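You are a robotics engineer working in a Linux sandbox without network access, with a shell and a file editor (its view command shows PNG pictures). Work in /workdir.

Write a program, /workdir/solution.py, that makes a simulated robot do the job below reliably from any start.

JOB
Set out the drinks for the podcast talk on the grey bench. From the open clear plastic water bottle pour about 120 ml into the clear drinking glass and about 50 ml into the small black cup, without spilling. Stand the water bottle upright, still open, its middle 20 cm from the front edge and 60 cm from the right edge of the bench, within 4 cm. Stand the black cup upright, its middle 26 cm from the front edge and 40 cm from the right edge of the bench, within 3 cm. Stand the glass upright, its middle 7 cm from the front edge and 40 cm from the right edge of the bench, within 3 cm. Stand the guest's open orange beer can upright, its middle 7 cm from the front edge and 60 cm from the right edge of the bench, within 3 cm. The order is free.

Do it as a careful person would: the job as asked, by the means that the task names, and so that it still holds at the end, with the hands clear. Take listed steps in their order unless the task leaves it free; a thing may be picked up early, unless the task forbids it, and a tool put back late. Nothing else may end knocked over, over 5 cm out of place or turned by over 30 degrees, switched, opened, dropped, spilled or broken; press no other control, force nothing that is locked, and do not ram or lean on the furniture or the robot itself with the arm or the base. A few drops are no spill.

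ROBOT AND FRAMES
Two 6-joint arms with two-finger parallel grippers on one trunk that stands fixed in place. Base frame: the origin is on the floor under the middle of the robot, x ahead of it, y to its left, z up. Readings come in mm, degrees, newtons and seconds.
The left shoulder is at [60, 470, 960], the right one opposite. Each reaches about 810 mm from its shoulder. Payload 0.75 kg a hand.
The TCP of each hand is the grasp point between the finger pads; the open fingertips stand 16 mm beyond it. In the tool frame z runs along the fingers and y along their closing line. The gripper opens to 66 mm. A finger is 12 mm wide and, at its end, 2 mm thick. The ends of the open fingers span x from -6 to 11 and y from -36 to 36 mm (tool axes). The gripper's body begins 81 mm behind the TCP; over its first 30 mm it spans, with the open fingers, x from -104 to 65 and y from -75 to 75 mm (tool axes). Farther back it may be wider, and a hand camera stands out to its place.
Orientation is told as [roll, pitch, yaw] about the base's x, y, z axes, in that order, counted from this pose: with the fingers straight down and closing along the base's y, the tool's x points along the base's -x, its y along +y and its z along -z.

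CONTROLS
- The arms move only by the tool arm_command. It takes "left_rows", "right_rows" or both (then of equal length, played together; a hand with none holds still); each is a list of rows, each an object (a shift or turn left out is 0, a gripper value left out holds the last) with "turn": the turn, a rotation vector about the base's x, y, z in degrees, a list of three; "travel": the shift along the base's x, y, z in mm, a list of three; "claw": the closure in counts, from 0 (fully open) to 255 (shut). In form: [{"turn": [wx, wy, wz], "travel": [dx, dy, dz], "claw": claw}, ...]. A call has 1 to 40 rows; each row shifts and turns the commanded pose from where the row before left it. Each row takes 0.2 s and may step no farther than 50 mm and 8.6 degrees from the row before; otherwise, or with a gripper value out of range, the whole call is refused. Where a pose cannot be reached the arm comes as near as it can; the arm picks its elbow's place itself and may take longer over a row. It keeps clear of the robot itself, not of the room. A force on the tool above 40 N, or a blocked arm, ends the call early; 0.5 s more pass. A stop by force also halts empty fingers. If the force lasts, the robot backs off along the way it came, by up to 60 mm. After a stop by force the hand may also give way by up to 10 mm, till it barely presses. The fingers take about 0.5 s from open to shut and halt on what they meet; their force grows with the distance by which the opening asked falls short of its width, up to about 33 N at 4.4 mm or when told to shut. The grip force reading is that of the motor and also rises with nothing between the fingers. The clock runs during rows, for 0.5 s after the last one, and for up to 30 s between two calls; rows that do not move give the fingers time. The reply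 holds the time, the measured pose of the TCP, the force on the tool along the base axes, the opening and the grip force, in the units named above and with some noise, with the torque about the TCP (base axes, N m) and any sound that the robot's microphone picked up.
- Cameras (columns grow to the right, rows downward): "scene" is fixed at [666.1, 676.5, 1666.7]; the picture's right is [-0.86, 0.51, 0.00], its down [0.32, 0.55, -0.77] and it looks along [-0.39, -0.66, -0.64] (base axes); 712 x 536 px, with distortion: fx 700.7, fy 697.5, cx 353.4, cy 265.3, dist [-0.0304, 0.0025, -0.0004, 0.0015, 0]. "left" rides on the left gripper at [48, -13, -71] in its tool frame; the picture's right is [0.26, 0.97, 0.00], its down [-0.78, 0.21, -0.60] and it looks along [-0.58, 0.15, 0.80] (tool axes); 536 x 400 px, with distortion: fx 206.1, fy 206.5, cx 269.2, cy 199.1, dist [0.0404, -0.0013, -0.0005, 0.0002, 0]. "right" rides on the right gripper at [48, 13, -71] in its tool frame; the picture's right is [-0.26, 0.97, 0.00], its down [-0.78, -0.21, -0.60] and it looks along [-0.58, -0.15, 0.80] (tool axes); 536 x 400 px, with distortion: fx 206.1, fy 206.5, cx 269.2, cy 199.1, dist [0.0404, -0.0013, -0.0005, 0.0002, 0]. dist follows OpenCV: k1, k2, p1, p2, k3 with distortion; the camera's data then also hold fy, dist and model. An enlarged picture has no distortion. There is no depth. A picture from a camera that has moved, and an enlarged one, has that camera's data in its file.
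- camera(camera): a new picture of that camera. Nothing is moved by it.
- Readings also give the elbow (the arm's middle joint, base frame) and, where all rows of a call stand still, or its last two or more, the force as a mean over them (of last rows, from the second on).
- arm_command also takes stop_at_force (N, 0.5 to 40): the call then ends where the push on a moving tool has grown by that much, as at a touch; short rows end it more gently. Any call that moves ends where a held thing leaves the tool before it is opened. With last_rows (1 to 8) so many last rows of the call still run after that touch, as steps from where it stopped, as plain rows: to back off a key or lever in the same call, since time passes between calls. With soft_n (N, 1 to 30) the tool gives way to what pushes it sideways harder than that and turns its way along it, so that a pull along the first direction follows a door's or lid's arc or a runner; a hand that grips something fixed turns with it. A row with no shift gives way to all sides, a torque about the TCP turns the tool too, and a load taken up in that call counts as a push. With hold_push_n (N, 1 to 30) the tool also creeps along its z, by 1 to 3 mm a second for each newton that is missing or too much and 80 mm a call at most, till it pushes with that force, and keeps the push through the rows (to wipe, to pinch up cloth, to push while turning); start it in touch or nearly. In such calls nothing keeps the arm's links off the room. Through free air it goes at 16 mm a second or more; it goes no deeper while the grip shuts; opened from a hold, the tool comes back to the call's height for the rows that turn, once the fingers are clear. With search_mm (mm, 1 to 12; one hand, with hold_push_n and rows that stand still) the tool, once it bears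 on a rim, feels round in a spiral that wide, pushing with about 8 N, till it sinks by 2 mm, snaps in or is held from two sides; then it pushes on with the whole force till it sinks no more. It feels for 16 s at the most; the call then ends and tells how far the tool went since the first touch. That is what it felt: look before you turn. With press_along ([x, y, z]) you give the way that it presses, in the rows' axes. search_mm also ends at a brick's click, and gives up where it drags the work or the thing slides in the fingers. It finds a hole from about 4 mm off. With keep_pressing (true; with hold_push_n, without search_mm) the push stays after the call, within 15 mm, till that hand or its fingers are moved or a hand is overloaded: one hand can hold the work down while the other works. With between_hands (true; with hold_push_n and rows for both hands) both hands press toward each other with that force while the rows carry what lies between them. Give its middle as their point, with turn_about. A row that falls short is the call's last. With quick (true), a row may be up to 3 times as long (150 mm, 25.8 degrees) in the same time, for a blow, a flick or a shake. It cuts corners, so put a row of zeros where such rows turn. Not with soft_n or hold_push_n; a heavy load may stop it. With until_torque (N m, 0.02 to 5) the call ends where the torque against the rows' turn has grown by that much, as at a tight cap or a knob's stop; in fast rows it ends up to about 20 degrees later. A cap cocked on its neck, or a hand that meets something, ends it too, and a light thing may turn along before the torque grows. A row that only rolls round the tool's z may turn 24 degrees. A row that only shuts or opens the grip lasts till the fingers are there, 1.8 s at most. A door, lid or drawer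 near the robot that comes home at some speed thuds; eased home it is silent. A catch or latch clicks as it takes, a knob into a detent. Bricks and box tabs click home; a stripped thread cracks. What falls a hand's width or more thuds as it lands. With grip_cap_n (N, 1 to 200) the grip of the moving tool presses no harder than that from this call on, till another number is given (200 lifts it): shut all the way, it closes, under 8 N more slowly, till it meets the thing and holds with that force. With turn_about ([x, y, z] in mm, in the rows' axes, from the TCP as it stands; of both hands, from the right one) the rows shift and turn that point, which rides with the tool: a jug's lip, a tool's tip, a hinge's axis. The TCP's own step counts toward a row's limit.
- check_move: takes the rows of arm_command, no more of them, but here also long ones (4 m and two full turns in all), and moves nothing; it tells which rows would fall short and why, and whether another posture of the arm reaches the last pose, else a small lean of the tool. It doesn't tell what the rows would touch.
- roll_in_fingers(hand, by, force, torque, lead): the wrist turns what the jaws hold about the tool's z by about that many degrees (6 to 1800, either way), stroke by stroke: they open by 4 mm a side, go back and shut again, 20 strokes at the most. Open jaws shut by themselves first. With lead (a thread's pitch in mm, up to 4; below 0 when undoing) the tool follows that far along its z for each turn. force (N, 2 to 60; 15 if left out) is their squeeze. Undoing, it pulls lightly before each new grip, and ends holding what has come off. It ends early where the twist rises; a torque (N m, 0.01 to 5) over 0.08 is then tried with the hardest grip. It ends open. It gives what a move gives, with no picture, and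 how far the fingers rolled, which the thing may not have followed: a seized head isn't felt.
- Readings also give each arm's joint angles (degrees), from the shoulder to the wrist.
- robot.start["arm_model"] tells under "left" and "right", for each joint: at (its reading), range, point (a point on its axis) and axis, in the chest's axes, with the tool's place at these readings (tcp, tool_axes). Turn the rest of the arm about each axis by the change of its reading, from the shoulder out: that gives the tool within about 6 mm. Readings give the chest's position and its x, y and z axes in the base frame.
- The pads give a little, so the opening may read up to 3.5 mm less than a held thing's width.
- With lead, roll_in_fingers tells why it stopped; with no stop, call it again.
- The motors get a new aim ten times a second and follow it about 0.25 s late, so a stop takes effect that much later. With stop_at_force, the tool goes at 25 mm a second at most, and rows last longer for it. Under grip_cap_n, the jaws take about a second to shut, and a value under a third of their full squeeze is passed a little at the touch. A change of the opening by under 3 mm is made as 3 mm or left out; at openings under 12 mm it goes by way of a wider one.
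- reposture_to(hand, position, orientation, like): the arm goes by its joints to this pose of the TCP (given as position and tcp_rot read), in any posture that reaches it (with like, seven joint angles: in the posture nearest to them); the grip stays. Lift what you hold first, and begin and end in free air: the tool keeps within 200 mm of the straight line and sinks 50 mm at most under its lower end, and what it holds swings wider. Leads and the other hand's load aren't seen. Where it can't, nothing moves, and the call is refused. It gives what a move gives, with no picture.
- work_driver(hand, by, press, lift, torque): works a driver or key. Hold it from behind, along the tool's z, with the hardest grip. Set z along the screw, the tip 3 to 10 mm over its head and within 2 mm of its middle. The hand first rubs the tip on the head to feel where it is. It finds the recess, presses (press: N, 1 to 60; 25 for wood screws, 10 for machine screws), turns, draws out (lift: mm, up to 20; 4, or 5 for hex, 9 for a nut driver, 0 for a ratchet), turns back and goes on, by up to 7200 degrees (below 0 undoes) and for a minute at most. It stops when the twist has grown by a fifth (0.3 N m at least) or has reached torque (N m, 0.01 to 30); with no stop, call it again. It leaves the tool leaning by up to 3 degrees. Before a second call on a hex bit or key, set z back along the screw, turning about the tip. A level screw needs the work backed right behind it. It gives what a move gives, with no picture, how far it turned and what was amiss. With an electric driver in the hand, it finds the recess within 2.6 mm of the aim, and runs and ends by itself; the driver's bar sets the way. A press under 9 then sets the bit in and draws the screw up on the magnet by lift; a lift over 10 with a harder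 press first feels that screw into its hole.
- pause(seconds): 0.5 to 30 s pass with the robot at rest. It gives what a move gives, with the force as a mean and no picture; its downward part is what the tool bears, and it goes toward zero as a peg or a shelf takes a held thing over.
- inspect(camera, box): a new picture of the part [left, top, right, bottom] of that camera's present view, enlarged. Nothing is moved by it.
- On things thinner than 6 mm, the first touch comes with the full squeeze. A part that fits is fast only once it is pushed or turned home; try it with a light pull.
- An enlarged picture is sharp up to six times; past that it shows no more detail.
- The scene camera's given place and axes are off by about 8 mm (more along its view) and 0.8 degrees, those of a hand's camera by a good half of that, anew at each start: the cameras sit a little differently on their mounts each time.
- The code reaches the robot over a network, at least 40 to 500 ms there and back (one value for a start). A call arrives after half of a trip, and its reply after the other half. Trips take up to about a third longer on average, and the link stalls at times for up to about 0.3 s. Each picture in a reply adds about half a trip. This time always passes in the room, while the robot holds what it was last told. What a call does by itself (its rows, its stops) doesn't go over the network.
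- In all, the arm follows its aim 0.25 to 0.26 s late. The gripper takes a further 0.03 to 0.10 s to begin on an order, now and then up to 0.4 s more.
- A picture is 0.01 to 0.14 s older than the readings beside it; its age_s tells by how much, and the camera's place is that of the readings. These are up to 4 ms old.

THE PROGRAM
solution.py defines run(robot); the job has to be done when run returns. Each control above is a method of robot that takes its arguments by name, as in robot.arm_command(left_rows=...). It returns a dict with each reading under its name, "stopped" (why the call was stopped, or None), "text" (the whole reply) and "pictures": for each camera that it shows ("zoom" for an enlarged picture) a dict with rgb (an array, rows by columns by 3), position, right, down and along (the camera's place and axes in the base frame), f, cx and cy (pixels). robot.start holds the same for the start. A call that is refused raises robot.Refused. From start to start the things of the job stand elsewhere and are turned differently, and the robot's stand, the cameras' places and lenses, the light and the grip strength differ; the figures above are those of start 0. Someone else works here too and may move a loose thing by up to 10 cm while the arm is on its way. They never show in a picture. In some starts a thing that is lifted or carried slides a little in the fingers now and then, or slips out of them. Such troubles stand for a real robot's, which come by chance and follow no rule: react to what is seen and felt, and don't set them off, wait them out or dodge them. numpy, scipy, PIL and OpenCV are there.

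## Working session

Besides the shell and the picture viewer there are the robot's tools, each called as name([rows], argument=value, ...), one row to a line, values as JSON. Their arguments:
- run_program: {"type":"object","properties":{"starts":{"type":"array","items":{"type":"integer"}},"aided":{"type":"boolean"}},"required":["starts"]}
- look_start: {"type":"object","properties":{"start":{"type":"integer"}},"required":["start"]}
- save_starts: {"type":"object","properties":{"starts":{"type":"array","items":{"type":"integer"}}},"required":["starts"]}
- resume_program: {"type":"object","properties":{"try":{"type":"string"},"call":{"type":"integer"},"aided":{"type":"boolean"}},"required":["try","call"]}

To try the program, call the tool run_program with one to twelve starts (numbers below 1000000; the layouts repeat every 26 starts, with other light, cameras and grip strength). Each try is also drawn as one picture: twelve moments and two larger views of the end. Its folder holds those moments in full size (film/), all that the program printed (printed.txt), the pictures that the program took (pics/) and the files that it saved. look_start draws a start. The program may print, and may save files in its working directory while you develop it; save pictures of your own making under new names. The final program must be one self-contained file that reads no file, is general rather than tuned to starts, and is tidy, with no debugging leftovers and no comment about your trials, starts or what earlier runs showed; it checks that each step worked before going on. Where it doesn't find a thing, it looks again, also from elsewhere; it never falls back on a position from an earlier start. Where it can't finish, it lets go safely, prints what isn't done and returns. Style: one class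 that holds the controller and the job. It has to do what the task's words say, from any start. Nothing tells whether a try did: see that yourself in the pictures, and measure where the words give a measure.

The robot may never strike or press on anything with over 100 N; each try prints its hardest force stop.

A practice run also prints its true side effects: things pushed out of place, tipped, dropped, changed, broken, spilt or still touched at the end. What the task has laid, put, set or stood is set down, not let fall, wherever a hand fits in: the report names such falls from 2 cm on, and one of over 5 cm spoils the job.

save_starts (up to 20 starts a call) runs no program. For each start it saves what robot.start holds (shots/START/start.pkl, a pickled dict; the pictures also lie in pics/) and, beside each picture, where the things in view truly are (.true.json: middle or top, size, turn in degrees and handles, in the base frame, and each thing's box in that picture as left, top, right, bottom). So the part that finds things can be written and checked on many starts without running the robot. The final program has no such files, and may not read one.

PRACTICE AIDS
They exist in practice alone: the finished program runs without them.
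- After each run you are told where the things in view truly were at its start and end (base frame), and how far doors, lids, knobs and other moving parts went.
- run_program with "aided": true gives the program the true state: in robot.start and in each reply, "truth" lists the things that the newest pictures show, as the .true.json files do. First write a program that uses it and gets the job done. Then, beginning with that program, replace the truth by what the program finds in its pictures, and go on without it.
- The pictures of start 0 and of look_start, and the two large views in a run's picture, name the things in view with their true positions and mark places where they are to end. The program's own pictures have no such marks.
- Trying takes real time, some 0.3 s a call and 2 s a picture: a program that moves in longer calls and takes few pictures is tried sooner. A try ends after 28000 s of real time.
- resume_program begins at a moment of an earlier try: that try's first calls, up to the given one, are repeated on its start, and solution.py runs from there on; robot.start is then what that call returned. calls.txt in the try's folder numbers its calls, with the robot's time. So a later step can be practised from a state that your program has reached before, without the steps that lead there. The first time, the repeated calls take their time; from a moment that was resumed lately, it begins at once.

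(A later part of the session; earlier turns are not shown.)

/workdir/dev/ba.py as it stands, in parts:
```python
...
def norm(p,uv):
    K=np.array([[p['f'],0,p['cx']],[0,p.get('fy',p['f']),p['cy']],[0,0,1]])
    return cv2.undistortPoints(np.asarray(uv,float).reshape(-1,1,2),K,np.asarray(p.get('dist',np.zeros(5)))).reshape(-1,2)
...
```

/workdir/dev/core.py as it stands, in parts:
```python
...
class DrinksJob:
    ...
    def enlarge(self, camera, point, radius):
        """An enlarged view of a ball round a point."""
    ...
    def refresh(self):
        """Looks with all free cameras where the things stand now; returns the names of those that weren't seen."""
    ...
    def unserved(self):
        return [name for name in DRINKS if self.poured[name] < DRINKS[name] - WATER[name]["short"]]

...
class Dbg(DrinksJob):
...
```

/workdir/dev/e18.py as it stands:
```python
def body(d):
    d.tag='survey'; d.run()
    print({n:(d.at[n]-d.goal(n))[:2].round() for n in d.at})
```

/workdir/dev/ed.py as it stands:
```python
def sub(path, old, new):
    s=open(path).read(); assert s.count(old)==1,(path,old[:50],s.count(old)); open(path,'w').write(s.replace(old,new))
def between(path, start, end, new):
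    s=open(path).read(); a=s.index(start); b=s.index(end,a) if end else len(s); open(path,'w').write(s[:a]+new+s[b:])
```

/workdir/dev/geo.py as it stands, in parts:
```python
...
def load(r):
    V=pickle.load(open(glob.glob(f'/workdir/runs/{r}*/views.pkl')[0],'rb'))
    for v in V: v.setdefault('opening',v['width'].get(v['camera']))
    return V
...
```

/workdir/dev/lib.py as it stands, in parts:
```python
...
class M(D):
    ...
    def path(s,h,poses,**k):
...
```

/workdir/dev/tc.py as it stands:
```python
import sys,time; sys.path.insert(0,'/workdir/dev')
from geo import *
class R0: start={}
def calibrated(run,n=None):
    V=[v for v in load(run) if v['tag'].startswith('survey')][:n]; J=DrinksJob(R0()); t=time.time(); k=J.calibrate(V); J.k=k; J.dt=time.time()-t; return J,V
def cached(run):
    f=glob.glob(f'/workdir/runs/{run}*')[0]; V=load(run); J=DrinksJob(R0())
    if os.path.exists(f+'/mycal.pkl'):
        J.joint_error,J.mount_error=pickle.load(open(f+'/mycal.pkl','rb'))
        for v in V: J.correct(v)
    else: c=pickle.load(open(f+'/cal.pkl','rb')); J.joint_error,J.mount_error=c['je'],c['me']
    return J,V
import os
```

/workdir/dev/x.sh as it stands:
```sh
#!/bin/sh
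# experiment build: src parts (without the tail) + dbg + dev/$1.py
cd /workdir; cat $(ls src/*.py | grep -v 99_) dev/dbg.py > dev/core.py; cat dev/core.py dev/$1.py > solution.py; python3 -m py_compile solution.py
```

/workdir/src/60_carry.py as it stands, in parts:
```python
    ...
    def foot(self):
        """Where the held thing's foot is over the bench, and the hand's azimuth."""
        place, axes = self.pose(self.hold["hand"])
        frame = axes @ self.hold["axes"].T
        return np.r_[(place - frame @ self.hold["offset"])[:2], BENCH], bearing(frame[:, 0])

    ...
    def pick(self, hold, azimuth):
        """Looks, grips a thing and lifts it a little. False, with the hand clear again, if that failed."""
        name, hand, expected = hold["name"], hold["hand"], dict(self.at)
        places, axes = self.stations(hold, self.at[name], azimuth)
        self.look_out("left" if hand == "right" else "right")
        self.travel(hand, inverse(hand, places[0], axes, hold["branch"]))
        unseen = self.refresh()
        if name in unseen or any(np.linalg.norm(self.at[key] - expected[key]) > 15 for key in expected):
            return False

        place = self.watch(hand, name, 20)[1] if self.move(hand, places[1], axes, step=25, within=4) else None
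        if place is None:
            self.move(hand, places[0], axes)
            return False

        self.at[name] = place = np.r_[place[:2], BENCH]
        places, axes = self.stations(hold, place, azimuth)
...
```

```bash
cd /workdir; for r in 3012 3001 3023 3034; do f=runs/047_start$r/log.txt; n=$(grep -n "TRANSPORTED False" $f | head -1 | cut -d: -f1); echo == $r; sed -n "$((n+1)),$((n+60))p" $f | grep -v "repost\|search c\|search g" | head -24 | cut -c1-150; done
```

```text
== 3012
   truth bottle [563.0, -412.0, 1054.0] tilt 1 yaw -42.0 [947.0, 1161.0]
#227 t369.3 move r 1 [ 565.6 -410.4 1014.9] miss [ 0.5  0.  -0.2] [ 0.1 -0.3  0.2] q [-14.  18. 108. -83. -63.  55.] w 57.4 F4
#228 t371.0 move r 1 [ 565.6 -410.4  999.9] miss [0.7 0.1 8.2] [ 0.3 -0.6 -0. ] q [-14.  19. 109. -82. -63.  53.] w 57.4 F7
#229 grip r 66 -> 66.1 0.0 [ 566.8 -410.  1004.3]
#230 t375.4 move r 1 [ 566.8 -410.  1076.3] miss [ 0.7 -0.7 -6.7] [0.3 0.7 0.1] q [-14.  13. 104. -88. -62.  66.] w 66.1 F7
#231 t377.4 move r 1 [ 503.8 -485.6 1077.1] miss [ 2.5 -1.6 -2.5] [ 0.   0.4 -0.6] q [-28.   7. 111. -94. -74.  64.] w 66.1 F15
#232 t379.0 move r 1 [ 447.1 -553.6 1128.1] miss [ 1.5  0.5 -0.5] [-0.1  0.4 -0.2] q [ -42.    1.  107. -100.  -88.   72.] w 66.1 F8
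PUT bottle [ 566.7 -410.8  915. ]
   truth bottle [567.0, -410.0, 1025.0] tilt 2 yaw -42.0 [918.0, 1133.0]
   search bottle v87 n3 r8 [ 574.7 -410.6] 0.47 err [ 7.7 -0.6]
PICK bottle [ 3.  0. 90.] dip 10.0 az -8.42
   search bottle v90 n3 r8 [ 573.1 -420.2] 0.23 err [  6.1 -10.2]
   search bottle v90 n3 r130 [ 573.1 -420.2] 0.23 err [  6.1 -10.2]
PICKED False
   truth bottle [567.0, -410.0, 1025.0] tilt 2 yaw -42.0 [918.0, 1133.0]
   search bottle v93 n3 r8 [ 574.7 -410.8] 0.47 err [ 7.7 -0.8]
PICK bottle [ 3.  0. 90.] dip 10.0 az -8.44
   search bottle v96 n3 r8 [ 565.3 -410.4] 0.22 err [-1.7 -0.4]
   search bottle v96 n3 r130 [ 573.7 -421. ] 0.24 err [  6.7 -11. ]
PICKED False
   truth bottle [567.0, -410.0, 1025.0] tilt 2 yaw -42.0 [918.0, 1133.0]
   search bottle v99 n3 r8 [ 573.9 -410.8] 0.47 err [ 6.9 -0.8]
PICK bottle [ 3.  0. 90.] dip 10.0 az -8.43
   search bottle v102 n3 r8 [ 573.3 -420.2] 0.21 err [  6.3 -10.2]
== 3001
   truth bottle [485.0, -376.0, 1054.0] tilt 1 yaw -109.0 [946.0, 1161.0]
#285 t453.9 move r 1 [ 493.1 -376.  1015.9] miss [0.1 2.8 1.7] [ 0.6 -0.5  0.5] q [ 14.  -6. 139.   5. -30.  -3.] w 57.9 F6
#286 t455.7 move r 1 [ 493.1 -376.  1000.9] miss [0.7 1.3 8.3] [-0.1 -1.6  0.5] q [ 13.  -4. 139.   4. -34.  -3.] w 57.9 F9
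#287 grip r 66 -> 66.0 0.1 [ 493.9 -374.8 1009.4]
#288 t461.1 move r 1 [ 493.9 -374.8 1081.4] miss [-0.8 -0.1 -3.8] [-0.8  0.1  0.2] q [ 13. -14. 133.   8. -17.  -8.] w 66.0 F11
#289 t463.1 move r 1 [ 397.8 -393.4 1084.8] miss [-0.8 -0.  -0.1] [-0.3 -0.2  0.2] q [ 15. -36. 148.  20. -11. -19.] w 66.0 F12
#291 grip l 66 -> 66.0 0.1 [ 226.6  195.3 1219.5]
#293 grip r 66 -> 66.0 0.1 [ 282.1 -245.6 1223.2]
calib 1287 {'left': array([-1.2,  0.2, -0.5,  2.8, -2.2,  1.7]), 'right': array([ 0.1, -0.1, -0.2, -0.7, -0.1,  0.2])} {'left': array([-0.7, -2.7, -5.
bench [ 244. -652.  915.] [ 240. -650.]
   search bottle v131 n18 r400 [ 493. -387.] 0.21 err [  7. -10.]
   search bottle v131 n1 r24 [ 500.6 -378.8] 0.50 err [14.6 -1.8]
   search bottle v134 n3 r8 [ 496.  -391.4] 0.33 err [ 10.  -14.4]
PICK bottle [ 3.  0. 90.] dip 10.0 az -14.78
   search bottle v137 n3 r8 [ 493.6 -380.8] 0.24 err [ 7.6 -3.8]
   search bottle v137 n3 r130 [ 493.6 -380.8] 0.24 err [ 7.6 -3.8]
PICKED False
   truth bottle [486.0, -377.0, 1025.0] tilt 3 yaw -108.0 [917.0, 1133.0]
   search bottle v140 n3 r8 [ 496.2 -391.4] 0.35 err [ 10.2 -14.4]
== 3023
   truth bottle [581.0, -375.0, 1053.0] tilt 0 yaw 140.0 [946.0, 1159.0]
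#291 t557.3 move r 1 [ 578.  -378.2 1011.3] miss [0.4 1.3 2.1] [-0.  -0.7 -0. ] q [  9.   9. 122.  -5. -31.   4.] w 57.6 F5
#292 t559.4 move r 1 [ 578.  -378.2  996.3] miss [ 1.  -0.7  8.3] [ 0.6 -1.4 -0.1] q [  9.  10. 123.  -5. -34.   4.] w 57.7 F9
#293 grip r 66 -> 66.0 0.0 [ 578.5 -378.7 1000.1]
#294 t564.8 move r 1 [ 578.5 -378.7 1072.1] miss [-1.4 -1.6 -4.6] [-0.2  0.6 -0.3] q [  9.   2. 118.  -9. -20.   8.] w 66.0 F10
#295 t567.1 move r 1 [ 482.3 -399.2 1073.1] miss [-0.6 -0.3 -2.9] [-0.   0.9 -0.2] q [  7. -16. 137. -12. -20.  11.] w 66.0 F13
#296 t569.0 move r 1 [ 395.7 -417.7 1124.3] miss [-1.   1.3 -0.8] [ 0.7 -0.1  0.5] q [  4. -40. 144. -70.  -9.  69.] w 66.0 F11
PUT bottle [ 577.  -378.1  915. ]
   truth bottle [581.0, -379.0, 1025.0] tilt 3 yaw 140.0 [917.0, 1133.0]
   search bottle v114 n3 r8 [ 575.2 -390.5] 0.33 err [ -5.8 -11.5]
   search bottle v114 n3 r130 [ 575.2 -390.5] 0.33 err [ -5.8 -11.5]
PICK bottle [ 3.  0. 90.] dip 10.0 az -6.22
   search bottle v117 n3 r8 [ 576.  -398.3] 0.34 err [ -5.  -19.3]
#307 t585.6 move r 1 [ 480.3 -380.1 1077.4] miss [-1.1  1.1  2.2] [ 0.7 -0.5  0.5] q [ 26. -13. 134.  62. -36. -49.] w 66.0 F11
WATCH 20 bottle v 118 [-3.4 16.9  5. ] err [-8.4 -2.4  5. ]
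#314 t594.4 move r 6 [ 575.5 -381.7 1077. ] miss [0.4 0.9 1.1] [ 0.4 -0.1  0.2] q [ 19.   3. 116.  56. -30. -47.] w 66.0 F2
WATCH 11 bottle v 119 [-5.6 -3.4 -1.6] err [-14.1  -5.8  -1.6]
#316 t599.2 move r 1 [ 575.5 -381.7 1005. ] miss [ 1.3 -0.1 -0.9] [ 0.1  0.  -0.2] q [ 19.  12. 121.  42. -39. -30.] w 66.0 F7
LABEL v 120 [ 0.9 -0.5  3.9] off [ 3.4  0.4 85.2] err [-7.5 -2.8 -0.1]
#318 grip r 0 -> 58.0 25.8 [ 576.4 -380.6 1003.2]
#319 t604.2 move r 1 [ 575.5 -381.7 1036.1] miss [ 2.3 -0.7  6.5] [-0.2 -1.  -0.1] q [ 19.   7. 119.  46. -35. -37.] w 58.0 F11
PICKED True
   truth bottle [582.0, -379.0, 1064.0] tilt 3 yaw 139.0 [955.0, 1172.0]
   fit v 121 off [ 2.4  0.3 84.2] lean [ 0.  -0.3  0. ] mid err [-5.8 -2.4  0.9] tilt 0.7 3
== 3034
   truth bottle [493.0, -371.0, 1055.0] tilt 0 yaw -9.0 [948.0, 1161.0]
#230 t367.0 move r 1 [ 494.1 -375.  1012. ] miss [0.5 0.2 2. ] [-0.2 -0.6 -0.4] q [ 10.  -4. 139. -10. -35.   7.] w 58.2 F7
#231 t368.8 move r 1 [ 494.1 -375.   997. ] miss [ 1.2 -0.7  7.4] [ 0.3 -1.4 -0.5] q [  9.  -2. 140. -10. -39.   7.] w 58.2 F11
#232 grip r 66 -> 66.0 0.0 [ 494.9 -375.8 1000.3]
#233 t373.4 move r 1 [ 494.9 -375.8 1072.3] miss [-0.8 -0.7 -4. ] [ 0.2  0.8 -0.2] q [  9. -12. 134. -17. -22.  15.] w 66.0 F11
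#234 t375.4 move r 1 [ 400.2 -402.7 1073.1] miss [ 0.5 -1.2 -0.8] [ 0.1 -0.  -0.2] q [  5. -33. 150. -34. -20.  30.] w 66.0 F13
#235 t377.0 move r 1 [ 315.  -427.  1124.1] miss [-0.1 -0.5  2.5] [ 0.1 -0.9 -0.5] q [  -8.  -61.  151. -113.  -26.  111.] w 66.0 F8
PUT bottle [ 494.9 -374.3  915. ]
   truth bottle [500.0, -374.0, 1025.0] tilt 3 yaw -10.0 [917.0, 1133.0]
   search bottle v89 n3 r8 [ 503.3 -383.5] 0.45 err [ 3.3 -9.5]
PICK bottle [ 3.  0. 90.] dip 10.0 az 16.04
   search bottle v92 n3 r8 [ 502.7 -383.7] 0.41 err [ 2.7 -9.7]
#246 t388.4 move r 1 [ 411.6 -409.9 1077.4] miss [-1.1 -1.5 -1. ] [-0.8  0.1 -0.1] q [  2. -32. 148. -41. -21.  36.] w 66.0 F11
WATCH 20 bottle v 93 [-2.   7.1  4.3] err [ 0.7 -2.6  4.3]
#248 t390.7 move r 1 [ 503.6 -375.8 1077. ] miss [ 0.5  0.6 -0.7] [-0.2  0.  -0.1] q [  9. -11. 132. -18. -22.  16.] w 66.0 F11
WATCH 11 bottle v 94 [ 1.4 -2.3  3.1] err [ 2.1 -4.9  3.1]
#250 t394.7 move r 1 [ 503.6 -375.8 1005. ] miss [ 0.1 -2.1 -1.5] [ 0.5  0.7 -0.2] q [  8.  -1. 138. -12. -37.   9.] w 66.0 F8
LABEL v 95 [ 2.6 -2.1  5.6] off [ 0.7  0.7 82.9] err [ 3.3 -4.8  1.6]
#252 grip r 0 -> 57.3 32.3 [ 504.3 -378.7 1003.2]
#253 t398.5 move r 1 [ 503.6 -375.8 1035.5] miss [1.4 0.1 6.8] [-0.1 -0.8 -0.1] q [  9.  -6. 136. -13. -31.  10.] w 57.3 F14
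PICKED True
   truth bottle [501.0, -374.0, 1063.0] tilt 2 yaw -9.0 [955.0, 1171.0]
   fit v 96 off [ 2.3  0.5 84.2] lean [ 0.  -0.9  0. ] mid err [ 1.9 -2.7  1.6] tilt 0.4 2
ROUTE {'lean': -12.0} False
```

```bash
cd /workdir; f=runs/047_start3001/log.txt; n=$(grep -n "^PUT cup" $f | head -1 | cut -d: -f1); sed -n "20,$((n+40))p" $f | grep -v "repost\|move" | cut -c1-150 | head -60
```

```text
calib 1330 {'left': array([-1.2,  0.3, -0.7,  2.9, -2.2,  1.8]), 'right': array([ 0. , -0.2, -0.1, -0.8, -0.1,  0.6])} {'left': array([-0.3, -2.6, -5.
bench [ 243. -653.  915.] [ 240. -650.]
   search can v17 n18 r400 [428.2 239. ] 0.66 err [7.2 1. ]
   search cup v17 n18 r400 [ 325.6 -153.2] 0.99 err [ 3.6 -2.2]
   search bottle v17 n18 r400 [476.  -52.6] 0.40 err [ 7.  -1.6]
   search glass v17 n18 r400 [ 432.6 -145.2] 0.50 err [ 2.6 -2.2]
   search can v17 n1 r24 [428.2 240.6] 1.06 err [7.2 2.6]
   search cup v17 n1 r24 [ 329.  -152.6] 1.13 err [ 7.  -1.6]
   search bottle v17 n1 r24 [481.  -49.6] 0.68 err [12.   1.4]
   search glass v17 n1 r24 [ 437.2 -144.2] 0.71 err [ 7.2 -1.2]
   search can v20 n3 r8 [426.8 239.8] 0.90 err [5.8 1.8]
   search cup v20 n3 r8 [ 326.2 -153. ] 1.03 err [ 4.2 -2. ]
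   search bottle v20 n3 r8 [476.4 -51.2] 0.55 err [ 7.4 -0.2]
   search glass v20 n3 r8 [ 434.4 -145.2] 0.62 err [ 4.4 -2.2]
PICK cup [  0.  -30.4  42. ] dip 60.0 az 49.98
   search can v23 n3 r8 [426.4 239.8] 0.88 err [5.4 1.8]
   search cup v23 n3 r8 [ 325.4 -153. ] 1.05 err [ 3.4 -2. ]
   search bottle v23 n3 r8 [476.  -51.4] 0.46 err [ 7.  -0.4]
   search glass v23 n3 r8 [ 434.4 -145.2] 0.56 err [ 4.4 -2.2]
WATCH 20 cup v 24 [-2.3 -0.1  3.2] err [ 1.1 -2.1  3.2]
WATCH 11 cup v 25 [-0.5 -1.   5.4] err [ 0.6 -3.1  5.4]
#54 grip r 0 -> 5.5 19.9 [ 347.6 -171.4  958.1]
PICKED True
   truth cup [322.0, -155.0, 975.0] tilt 4 yaw -63.0 [948.0, 1003.0]
TRANSPORTED True [ 503. -253.  915.]
   truth cup [502.0, -253.0, 977.0] tilt 3 yaw -87.0 [950.0, 1004.0]
#60 grip r 30 -> 30.1 0.0 [ 518.8 -279.2  958.2]
PUT cup [ 504.2 -252.4  915. ]
   truth cup [503.0, -251.0, 940.0] tilt 0 yaw -87.0 [915.0, 965.0]
   search can v28 n3 r8 [426.4 240.2] 0.87 err [5.4 2.2]
   search bottle v28 n3 r8 [476.4 -51.2] 0.55 err [ 7.4 -0.2]
   search glass v28 n3 r8 [ 433.2 -137. ] 0.09 err [-137.8  148. ]
   search glass v28 n3 r130 [ 555.2 -130.2] 0.16 err [-15.8 154.8]
   search cup v28 n3 r8 [ 508.4 -254.2] 0.93 err [ 5.4 -3.2]
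   search can v31 n3 r8 [424. 239.] 1.10 err [3. 1.]
   search bottle v31 n3 r8 [475.6 -51. ] 0.59 err [6.6 0. ]
   search glass v31 n3 r8 [ 432.  -137.6] 0.11 err [-139.   147.4]
   search glass v31 n3 r130 [ 570. -138.] 0.19 err [ -1. 147.]
   search cup v31 n3 r8 [ 507.2 -254.8] 1.04 err [ 4.2 -3.8]
   search can v34 n3 r8 [427.6 239.8] 0.80 err [6.6 1.8]
   search bottle v34 n3 r8 [478.  -50.2] 0.44 err [9.  0.8]
   search glass v34 n3 r8 [ 420.4 -139.2] 0.07 err [-150.6  145.8]
   search glass v34 n3 r130 [ 562.2 -256.4] 0.18 err [-8.8 28.6]
   search cup v34 n3 r8 [ 509.6 -254. ] 0.69 err [ 6.6 -3. ]
   search cup v34 n3 r130 [ 509.6 -254. ] 0.69 err [ 6.6 -3. ]
```

```bash
cd /workdir; python3 - <<'P'
import pickle,numpy as np
V=pickle.load(open('runs/047_start3001/views.pkl','rb'))
for k in range(17,60):
    v=V[k]; t=v['truth'].get('glass'); print(k,v['camera'],v['tag'],v['t'],t and (t['centre'],t['tilt']))
P
sed -n 36,75p runs/047_start3001/log.txt | grep "move\|repost\|grip" | cut -c1-160; cat dev/fv.py; python3 dev/fv.py 047_start3001 20 23 24 25 28 31
```

```text
17 scene survey 37.7 ([430.0, -143.0, 961.0], 0)
18 left survey 71.3 ([430.0, -143.0, 961.0], 0)
19 right survey 71.3 ([430.0, -143.0, 961.0], 0)
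20 scene survey 71.3 ([430.0, -143.0, 961.0], 0)
21 left pick cup 75.2 ([430.0, -143.0, 961.0], 0)
22 right pick cup 75.2 ([430.0, -143.0, 961.0], 0)
23 scene pick cup 75.2 ([430.0, -143.0, 961.0], 0)
24 right watch20 cup 77.6 ([415.0, -183.0, 961.0], 0)
25 right watch11 cup 80.6 ([398.0, -228.0, 961.0], 0)
26 left after cup 103.2 ([571.0, -285.0, 961.0], 0)
27 right after cup 103.2 ([571.0, -285.0, 961.0], 0)
28 scene after cup 103.2 ([571.0, -285.0, 961.0], 0)
29 left after cup 106.7 ([571.0, -285.0, 961.0], 0)
30 right after cup 106.7 ([571.0, -285.0, 961.0], 0)
31 scene after cup 106.7 ([571.0, -285.0, 961.0], 0)
32 left after cup 111.1 ([571.0, -285.0, 961.0], 0)
33 right after cup 111.1 ([571.0, -285.0, 961.0], 0)
34 scene after cup 111.1 ([571.0, -285.0, 961.0], 0)
35 right after cup 114.2 ([571.0, -285.0, 961.0], 0)
36 right after cup 115.5 ([571.0, -285.0, 961.0], 0)
37 right after cup 118.5 ([571.0, -285.0, 961.0], 0)
38 right after cup 120.1 ([571.0, -285.0, 961.0], 0)
39 right after cup 122.0 ([571.0, -285.0, 961.0], 0)
40 right after cup 124.4 ([571.0, -285.0, 961.0], 0)
41 right after cup 127.0 ([571.0, -285.0, 961.0], 0)
42 right after cup 128.6 ([571.0, -285.0, 961.0], 0)
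43 right after cup 130.8 ([571.0, -285.0, 961.0], 0)
44 left after cup 134.0 ([571.0, -285.0, 961.0], 0)
45 left after cup 135.7 ([571.0, -285.0, 961.0], 0)
46 left after cup 137.5 ([571.0, -285.0, 961.0], 0)
47 left after cup 139.2 ([571.0, -285.0, 961.0], 0)
48 left after cup 141.3 ([571.0, -285.0, 961.0], 0)
49 left after cup 143.9 ([571.0, -285.0, 961.0], 0)
50 left after cup 146.0 ([571.0, -285.0, 961.0], 0)
51 left after cup 148.0 ([571.0, -285.0, 961.0], 0)
52 scene after cup 149.8 ([571.0, -285.0, 961.0], 0)
53 left pick glass 175.9 ([571.0, -285.0, 961.0], 0)
54 right pick glass 175.9 ([571.0, -285.0, 961.0], 0)
55 scene pick glass 175.9 ([571.0, -285.0, 961.0], 0)
56 right watch20 glass 178.2 ([571.0, -285.0, 961.0], 0)
57 right watch11 glass 181.6 ([571.0, -285.0, 961.0], 0)
58 left after glass 205.7 ([312.0, -244.0, 961.0], 0)
59 right after glass 205.7 ([312.0, -244.0, 961.0], 0)
#43 t74.0 repost l [-59. -22.  85.   0.  85.   0.] miss [ 0.  -0.1  0.5  0.1 -0.1 -0.2]
#44 t75.2 repost r [ 42. -25. 104.   4.  71.  -8.] miss [ 0.3  1.3 -0.1 -0.6  0.3  0.6]
#48 t77.6 move r 1 [ 325.4 -201.3 1037. ] miss [-1.6 -0.2  0.3] [-0.1  0.6  0.1] q [ 44. -14. 115.   5.  50.  -8.] w 66.0 F6
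#51 t80.6 move r 2 [ 346.4 -172.6  989. ] miss [0.3 0.3 0.6] [-0.2  0.  -0. ] q [ 45.  -5. 115.   4.  41.  -7.] w 29.9 F3
#53 t83.2 move r 1 [ 346.4 -172.6  957. ] miss [1.2 1.1 1.9] [ 0.4 -0.4 -0. ] q [ 45.  -3. 119.   5.  34.  -8.] w 29.7 F8
#54 grip r 0 -> 5.5 19.9 [ 347.6 -171.4  958.1]
#55 t86.5 move r 1 [ 346.4 -172.6  990.9] miss [ 0.3 -0.3  1.2] [ 0.2 -0.4  0. ] q [ 45.  -6. 115.   4.  40.  -7.] w 5.5 F8
#57 t91.0 move r 1 [ 516.4 -280.3  990.9] miss [1.2 0.5 2.6] [ 0.1 -0.1  0. ] q [22.  9. 96.  3. 44. -6.] w 5.3 F9
#58 t92.8 move r 1 [ 517.6 -279.7  970.9] miss [ 0.1 -0.  -1.4] [0.1 0.  0.1] q [22. 11. 99.  4. 40. -7.] w 5.3 F6
#59 t94.3 move r 1 [ 517.6 -279.7  955.9] miss [1.3 0.5 2.3] [ 0.3 -0.4  0.1] q [ 22.  11. 101.   4.  38.  -7.] w 5.3 F9
#60 grip r 30 -> 30.1 0.0 [ 518.8 -279.2  958.2]
#61 t97.9 move r 1 [ 518.8 -279.2  990.2] miss [-0.9 -0.5 -3.2] [-0.2  0.6 -0. ] q [22. 10. 97.  3. 44. -6.] w 30.1 F8
#62 t99.5 move r 1 [ 484.6 -296.  1037.8] miss [0.3 0.3 1.5] [-0.  -0.1  0. ] q [21.  0. 99.  3. 50. -6.] w 30.4 F15
#63 t101.1 move r 1 [ 432.1 -321.6 1141.9] miss [-0.6  0.5  1.6] [ 0.2 -0.3  0. ] q [ 20. -11.  91.   3.  69.  -6.] w 66.0 F7
#64 t101.9 repost l [-59. -22.  85.   0.  85.   0.] miss [ 0.1  0.1  0.5  0.  -0.   0. ]
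#65 t103.2 repost r [ 45. -22.  85.   0.  85.   0.] miss [-0.2  1.4  0.6 -0.1  0.2  0.2]
#69 t105.5 repost l [-79. -22.  85.   0.  85.   0.] miss [ 0.6  0.1  0.7 -0.3  0.1  0.1]
#70 t106.7 repost r [ 25. -22.  85.   0.  85.   0.] miss [ 0.2  1.3  0.5  0.1  0.2 -0. ]
"""right-camera fit views, with the true bottle's circles (assuming it lies as the logged fit has it, shifted to the true middle)"""
import sys,re; sys.path.insert(0,'/workdir/dev')
from tc import *
V=load(sys.argv[1]); ims=[]
for k in map(int,sys.argv[2:]):
    v=V[k]; im=norm8(v['image'],1.5)[...,::-1].copy(); cv2.putText(im,f"{k} {v['camera']}",(4,14),0,.5,(0,255,255),1); ims.append(im)
mont(ims,'/workdir/dev/m.png',3)
```

View /workdir/dev/m.png

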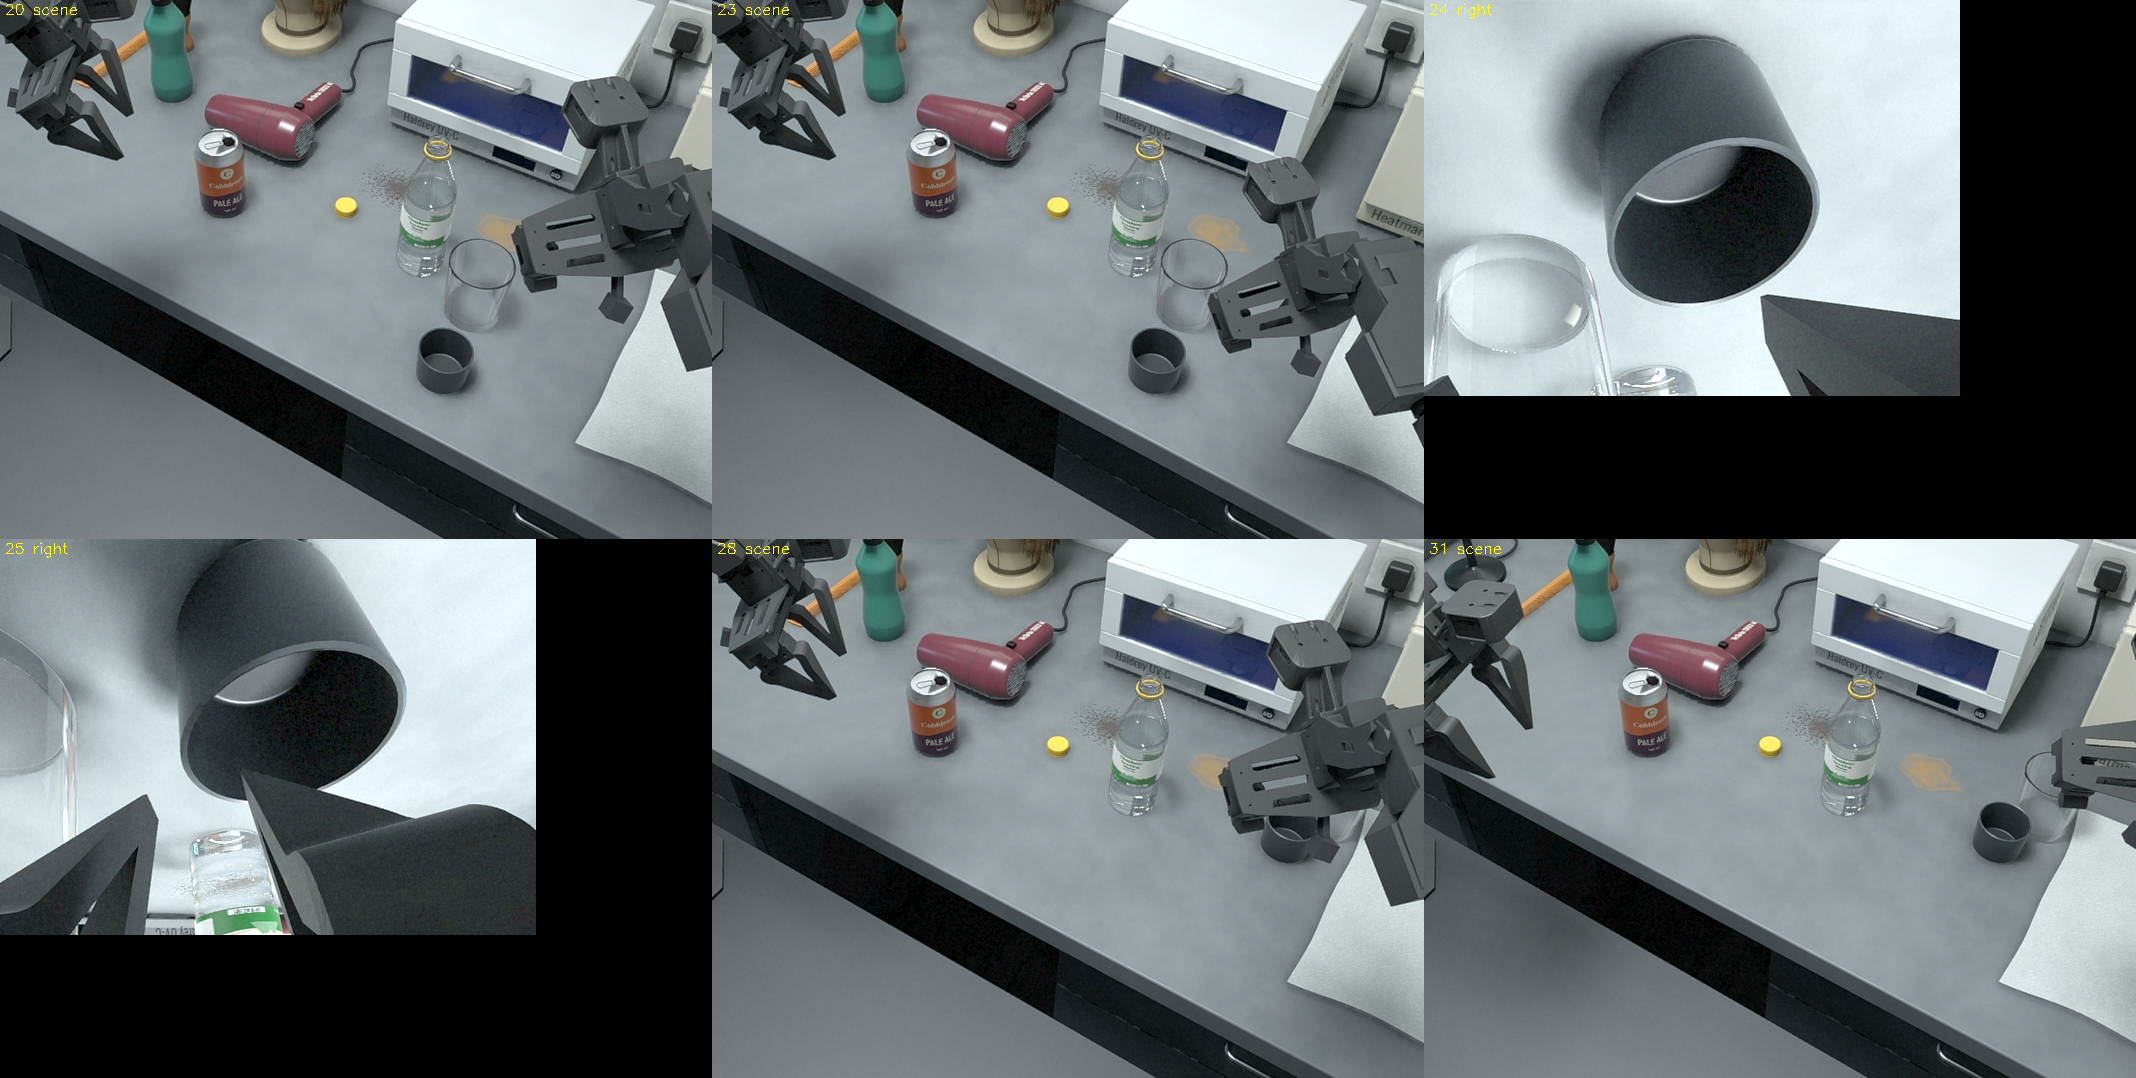

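```bash
cd /workdir
cat > /tmp/e.py <<'P'
import sys; sys.path.insert(0,'/workdir/dev')
from ed import *
p='src/60_carry.py'
sub(p,'''        unseen = self.refresh()
        if name in unseen or any(np.linalg.norm(self.at[key] - expected[key]) > 15 for key in expected):
''','''        self.refresh()
        if any(np.linalg.norm(self.at[key] - expected[key]) > 15 for key in expected):
''')
P
python3 /tmp/e.py
cat > dev/e19.py <<'P'
_route=Dbg.route
def forced(s,hold,*a,**k):
    if hold['name']=='bottle' and s.hold is not None and not s.unserved() and not k:
        r=_route(s,hold,*a,lean=-4.0)
        if r: return r
    return _route(s,hold,*a,**k)
Dbg.route=forced
_grip=Dbg.grip
def grip(s,hand,width):
    if width==0:
        t=s.tag; s.tag='atgrasp '+s.hold['name']
        for c in ('left','right','scene'): s.enlarge(c,s.corner+[190,580,60],330); s.views[-1]['at']=dict(s.at); s.views[-1]['hand']=hand; s.views[-1]['target']=s.foot()[0]
        s.tag=t
    _grip(s,hand,width)
Dbg.grip=grip
P
cat dev/e18.py >> dev/e19.py; sh dev/x.sh e19
```

```text
(no output)
```

run_program(starts=[3001,1001,3045,3056], aided=true)

```text
start 3001: the program ran to its end; ended at 440 s after 287 calls; force stops 0; side effects: none; picture: runs/048_start3001/film.png
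truly, at the start (base frame, mm): water bottle middle [469.0, -51.0, 1021.0], turned -87.0 degrees; glass middle [430.0, -143.0, 961.0], turned 98.0 degrees; mixing cup middle [322.0, -151.0, 940.0], turned -66.0 degrees; open beer can middle [421.0, 238.0, 972.0], turned -36.0 degrees; green spray bottle trigger middle [628.0, 474.0, 1105.0], turned to -0.0 degrees (shut 0.0, open 20.0); green spray bottle middle [597.0, 463.0, 1032.0], turned -160.0 degrees; foam windscreen middle [600.0, 745.0, 1126.0], turned -90.0 degrees; hair dryer middle [617.0, 268.0, 942.0], turned -90.0 degrees; cutting comb middle [615.0, 600.0, 917.0], turned 0.0 degrees; desk microphone middle [600.0, 745.0, 1022.0], turned -90.0 degrees; neck brush middle [700.0, 525.0, 980.0], turned -90.0 degrees; hair dryer switch middle [612.0, 228.0, 968.0], slid to 0.0 (shut 0.0, open 12.0); face towel middle [471.0, -476.0, 918.0], its own corners [[316.0, -317.0, 918.0], [313.0, -620.0, 921.0], [617.0, -628.0, 918.0], [619.0, -326.0, 918.0]], 100% lying open
truly, at the end (base frame, mm): water bottle middle [440.0, -51.0, 1021.0], turned -85.0 degrees; glass middle [317.0, -253.0, 961.0], turned 104.0 degrees; mixing cup middle [501.0, -254.0, 940.0], turned -84.0 degrees; open beer can middle [308.0, -60.0, 972.0], turned -65.0 degrees; lid middle [500.0, 80.0, 921.0], turned -90.0 degrees; face towel middle [471.0, -476.0, 918.0], its own corners [[316.0, -317.0, 918.0], [313.0, -620.0, 921.0], [617.0, -628.0, 918.0], [619.0, -326.0, 918.0]], 100% lying open
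truly, parts that move: green spray bottle trigger turns from 0 (shut) to 20 (open) degrees: -0 at the start, -0 to -0 on the way, -0 at the end; hair dryer switch slides from 0 (shut) to 12 (open) mm: 0 at the start, 0 to 0 on the way, 0 at the end; towel warmer door turns from 0 (shut) to 88 (open) degrees: -0 at the start, -0 to -0 on the way, -0 at the end; stock cabinet top drawer slides from 0 (shut) to 430 (open) mm: 0 at the start, 0 to 0 on the way, 0 at the end; towel warmer power key slides from 0 (shut) to 2 (open) mm: -0 at the start, -0 to -0 on the way, -0 at the end; UV steriliser power key slides from 0 (shut) to 2 (open) mm: -0 at the start, -0 to -0 on the way, -0 at the end; UV steriliser door turns from 0 (shut) to 88 (open) degrees: -0 at the start, -0 to -0 on the way, -0 at the end; stock cabinet second drawer slides from 0 (shut) to 430 (open) mm: 0 at the start, 0 to 0 on the way, 0 at the end
Done: 116 ml in the glass, 46 ml in the cup.
{'cup': array([ 2., -4.]), 'glass': array([ 7., -2.]), 'bottle': array([4., 1.]), 'can': array([-0., -8.])}

start 1001: the program ran to its end; ended at 598 s after 299 calls; force stops 0; side effects: none; picture: runs/048_start1001/film.png
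truly, at the start (base frame, mm): water bottle middle [526.0, -60.0, 1021.0], turned 154.0 degrees; glass middle [388.0, -163.0, 961.0], turned 0.0 degrees; mixing cup middle [287.0, -74.0, 940.0], turned 2.0 degrees; work bench top [610.0, 250.0, 915.0], turned -90.0 degrees; open beer can middle [326.0, 245.0, 972.0], turned -90.0 degrees; green spray bottle trigger middle [628.0, 474.0, 1105.0], turned to -0.0 degrees (shut 0.0, open 20.0); green spray bottle middle [597.0, 463.0, 1032.0], turned -160.0 degrees; foam windscreen middle [600.0, 745.0, 1126.0], turned -90.0 degrees; hair dryer middle [617.0, 268.0, 942.0], turned -90.0 degrees; cutting comb middle [615.0, 600.0, 917.0], turned 0.0 degrees; face towel middle [471.0, -476.0, 918.0], its own corners [[316.0, -317.0, 918.0], [313.0, -620.0, 921.0], [617.0, -628.0, 918.0], [619.0, -326.0, 918.0]], 100% lying open; desk microphone middle [600.0, 745.0, 1022.0], turned -90.0 degrees; neck brush middle [700.0, 525.0, 980.0], turned -90.0 degrees; hair dryer switch middle [612.0, 228.0, 968.0], slid to 0.0 (shut 0.0, open 12.0)
truly, at the end (base frame, mm): water bottle middle [438.0, -50.0, 1021.0], turned 159.0 degrees; glass middle [314.0, -251.0, 961.0], turned 5.0 degrees; mixing cup middle [497.0, -250.0, 940.0], turned -6.0 degrees; work bench top [610.0, 250.0, 915.0], turned -90.0 degrees; open beer can middle [313.0, -54.0, 972.0], turned -114.0 degrees; lid middle [500.0, 80.0, 921.0], turned -90.0 degrees; face towel middle [471.0, -476.0, 918.0], its own corners [[316.0, -317.0, 918.0], [313.0, -620.0, 921.0], [617.0, -628.0, 918.0], [619.0, -326.0, 918.0]], 100% lying open; hair dryer middle [617.0, 268.0, 942.0], turned -90.0 degrees
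truly, parts that move: green spray bottle trigger turns from 0 (shut) to 20 (open) degrees: -0 at the start, -0 to -0 on the way, -0 at the end; hair dryer switch slides from 0 (shut) to 12 (open) mm: 0 at the start, 0 to 0 on the way, 0 at the end; towel warmer door turns from 0 (shut) to 88 (open) degrees: -0 at the start, -0 to -0 on the way, -0 at the end; towel warmer power key slides from 0 (shut) to 2 (open) mm: -0 at the start, -0 to -0 on the way, -0 at the end; UV steriliser power key slides from 0 (shut) to 2 (open) mm: -0 at the start, -0 to -0 on the way, -0 at the end; UV steriliser door turns from 0 (shut) to 88 (open) degrees: -0 at the start, -0 to -0 on the way, -0 at the end; stock cabinet top drawer slides from 0 (shut) to 430 (open) mm: 0 at the start, 0 to 0 on the way, 0 at the end
Done: 117 ml in the glass, 47 ml in the cup.
{'cup': array([-2., -3.]), 'glass': array([ 5., -3.]), 'bottle': array([-1., -2.]), 'can': array([ 4., -5.])}

start 3045: the program ran to its end; ended at 531 s after 341 calls; force stops 0; side effects: none; picture: runs/048_start3045/film.png
truly, at the start (base frame, mm): water bottle middle [591.0, -81.0, 1021.0], turned -48.0 degrees; glass middle [612.0, -233.0, 961.0], turned 45.0 degrees; mixing cup middle [479.0, -292.0, 940.0], turned 171.0 degrees; open beer can middle [433.0, 26.0, 972.0], turned 73.0 degrees; green spray bottle trigger middle [678.0, 424.0, 1105.0], turned to -0.0 degrees (shut 0.0, open 20.0); green spray bottle middle [648.0, 413.0, 1032.0], turned -160.0 degrees; foam windscreen middle [650.0, 695.0, 1126.0], turned -90.0 degrees; desk microphone middle [650.0, 695.0, 1022.0], turned -90.0 degrees; cutting comb middle [665.0, 550.0, 917.0], turned 0.0 degrees
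truly, at the end (base frame, mm): water bottle middle [486.0, -99.0, 1021.0], turned -37.0 degrees; glass middle [362.0, -301.0, 961.0], turned 47.0 degrees; mixing cup middle [551.0, -304.0, 940.0], turned 177.0 degrees; open beer can middle [364.0, -108.0, 972.0], turned 62.0 degrees; face towel middle [521.0, -526.0, 918.0], its own corners [[366.0, -367.0, 918.0], [363.0, -670.0, 921.0], [667.0, -678.0, 918.0], [669.0, -376.0, 918.0]], 100% lying open
truly, parts that move: green spray bottle trigger turns from 0 (shut) to 20 (open) degrees: -0 at the start, -0 to -0 on the way, -0 at the end; towel warmer door turns from 0 (shut) to 88 (open) degrees: -0 at the start, -0 to -0 on the way, -0 at the end; UV steriliser door turns from 0 (shut) to 88 (open) degrees: -0 at the start, -0 to -0 on the way, -0 at the end; UV steriliser power key slides from 0 (shut) to 2 (open) mm: -0 at the start, -0 to -0 on the way, -0 at the end; hair dryer switch slides from 0 (shut) to 12 (open) mm: 0 at the start, 0 to 0 on the way, 0 at the end; stock cabinet top drawer slides from 0 (shut) to 430 (open) mm: 0 at the start, 0 to 0 on the way, 0 at the end; stock cabinet second drawer slides from 0 (shut) to 430 (open) mm: 0 at the start, 0 to 0 on the way, 0 at the end; towel warmer power key slides from 0 (shut) to 2 (open) mm: -0 at the start, -0 to -0 on the way, -0 at the end
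Done: 121 ml in the glass, 47 ml in the cup.
{'cup': array([ 2., -3.]), 'glass': array([ 2., -1.]), 'bottle': array([-3.,  2.]), 'can': array([ 4., -7.])}

start 3056: the program ran to its end; ended at 478 s after 311 calls; force stops 0; side effects: none; picture: runs/048_start3056/film.png
truly, at the start (base frame, mm): water bottle middle [516.0, -51.0, 1021.0], turned 162.0 degrees; glass middle [552.0, -166.0, 961.0], turned -31.0 degrees; mixing cup middle [277.0, -147.0, 940.0], turned -42.0 degrees; open beer can middle [280.0, 80.0, 972.0], turned 67.0 degrees; green spray bottle trigger middle [628.0, 474.0, 1105.0], turned to -0.0 degrees (shut 0.0, open 20.0); green spray bottle middle [597.0, 463.0, 1032.0], turned -160.0 degrees; foam windscreen middle [600.0, 745.0, 1126.0], turned -90.0 degrees; hair dryer middle [617.0, 268.0, 942.0], turned -90.0 degrees; cutting comb middle [615.0, 600.0, 917.0], turned 0.0 degrees; face towel middle [471.0, -476.0, 918.0], its own corners [[316.0, -317.0, 918.0], [313.0, -620.0, 921.0], [617.0, -628.0, 918.0], [619.0, -326.0, 918.0]], 100% lying open; desk microphone middle [600.0, 745.0, 1022.0], turned -90.0 degrees; neck brush middle [700.0, 525.0, 980.0], turned -90.0 degrees; hair dryer switch middle [612.0, 228.0, 968.0], slid to 0.0 (shut 0.0, open 12.0)
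truly, at the end (base frame, mm): water bottle middle [442.0, -51.0, 1021.0], turned 167.0 degrees; glass middle [312.0, -252.0, 961.0], turned -14.0 degrees; mixing cup middle [500.0, -249.0, 940.0], turned -78.0 degrees; open beer can middle [312.0, -50.0, 972.0], turned 64.0 degrees; hair dryer middle [617.0, 268.0, 942.0], turned -90.0 degrees; hair dryer switch middle [612.0, 228.0, 968.0], slid to 0.0 (shut 0.0, open 12.0); green spray bottle trigger middle [628.0, 474.0, 1105.0], turned to -0.0 degrees (shut 0.0, open 20.0); lid middle [500.0, 80.0, 921.0], turned -90.0 degrees; green spray bottle middle [597.0, 463.0, 1032.0], turned -160.0 degrees
truly, parts that move: green spray bottle trigger turns from 0 (shut) to 20 (open) degrees: -0 at the start, -0 to -0 on the way, -0 at the end; hair dryer switch slides from 0 (shut) to 12 (open) mm: 0 at the start, 0 to 0 on the way, 0 at the end; towel warmer door turns from 0 (shut) to 88 (open) degrees: -0 at the start, -0 to -0 on the way, -0 at the end; stock cabinet top drawer slides from 0 (shut) to 430 (open) mm: 0 at the start, 0 to 0 on the way, 0 at the end; towel warmer power key slides from 0 (shut) to 2 (open) mm: -0 at the start, -0 to -0 on the way, -0 at the end; UV steriliser power key slides from 0 (shut) to 2 (open) mm: -0 at the start, -0 to -0 on the way, -0 at the end; UV steriliser door turns from 0 (shut) to 88 (open) degrees: -0 at the start, -0 to -0 on the way, -0 at the end; stock cabinet second drawer slides from 0 (shut) to 430 (open) mm: 0 at the start, 0 to 0 on the way, 0 at the end
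Done: 122 ml in the glass, 52 ml in the cup.
{'cup': array([0., 1.]), 'glass': array([ 2., -2.]), 'bottle': array([ 3., -0.]), 'can': array([ 3., -0.])}
```

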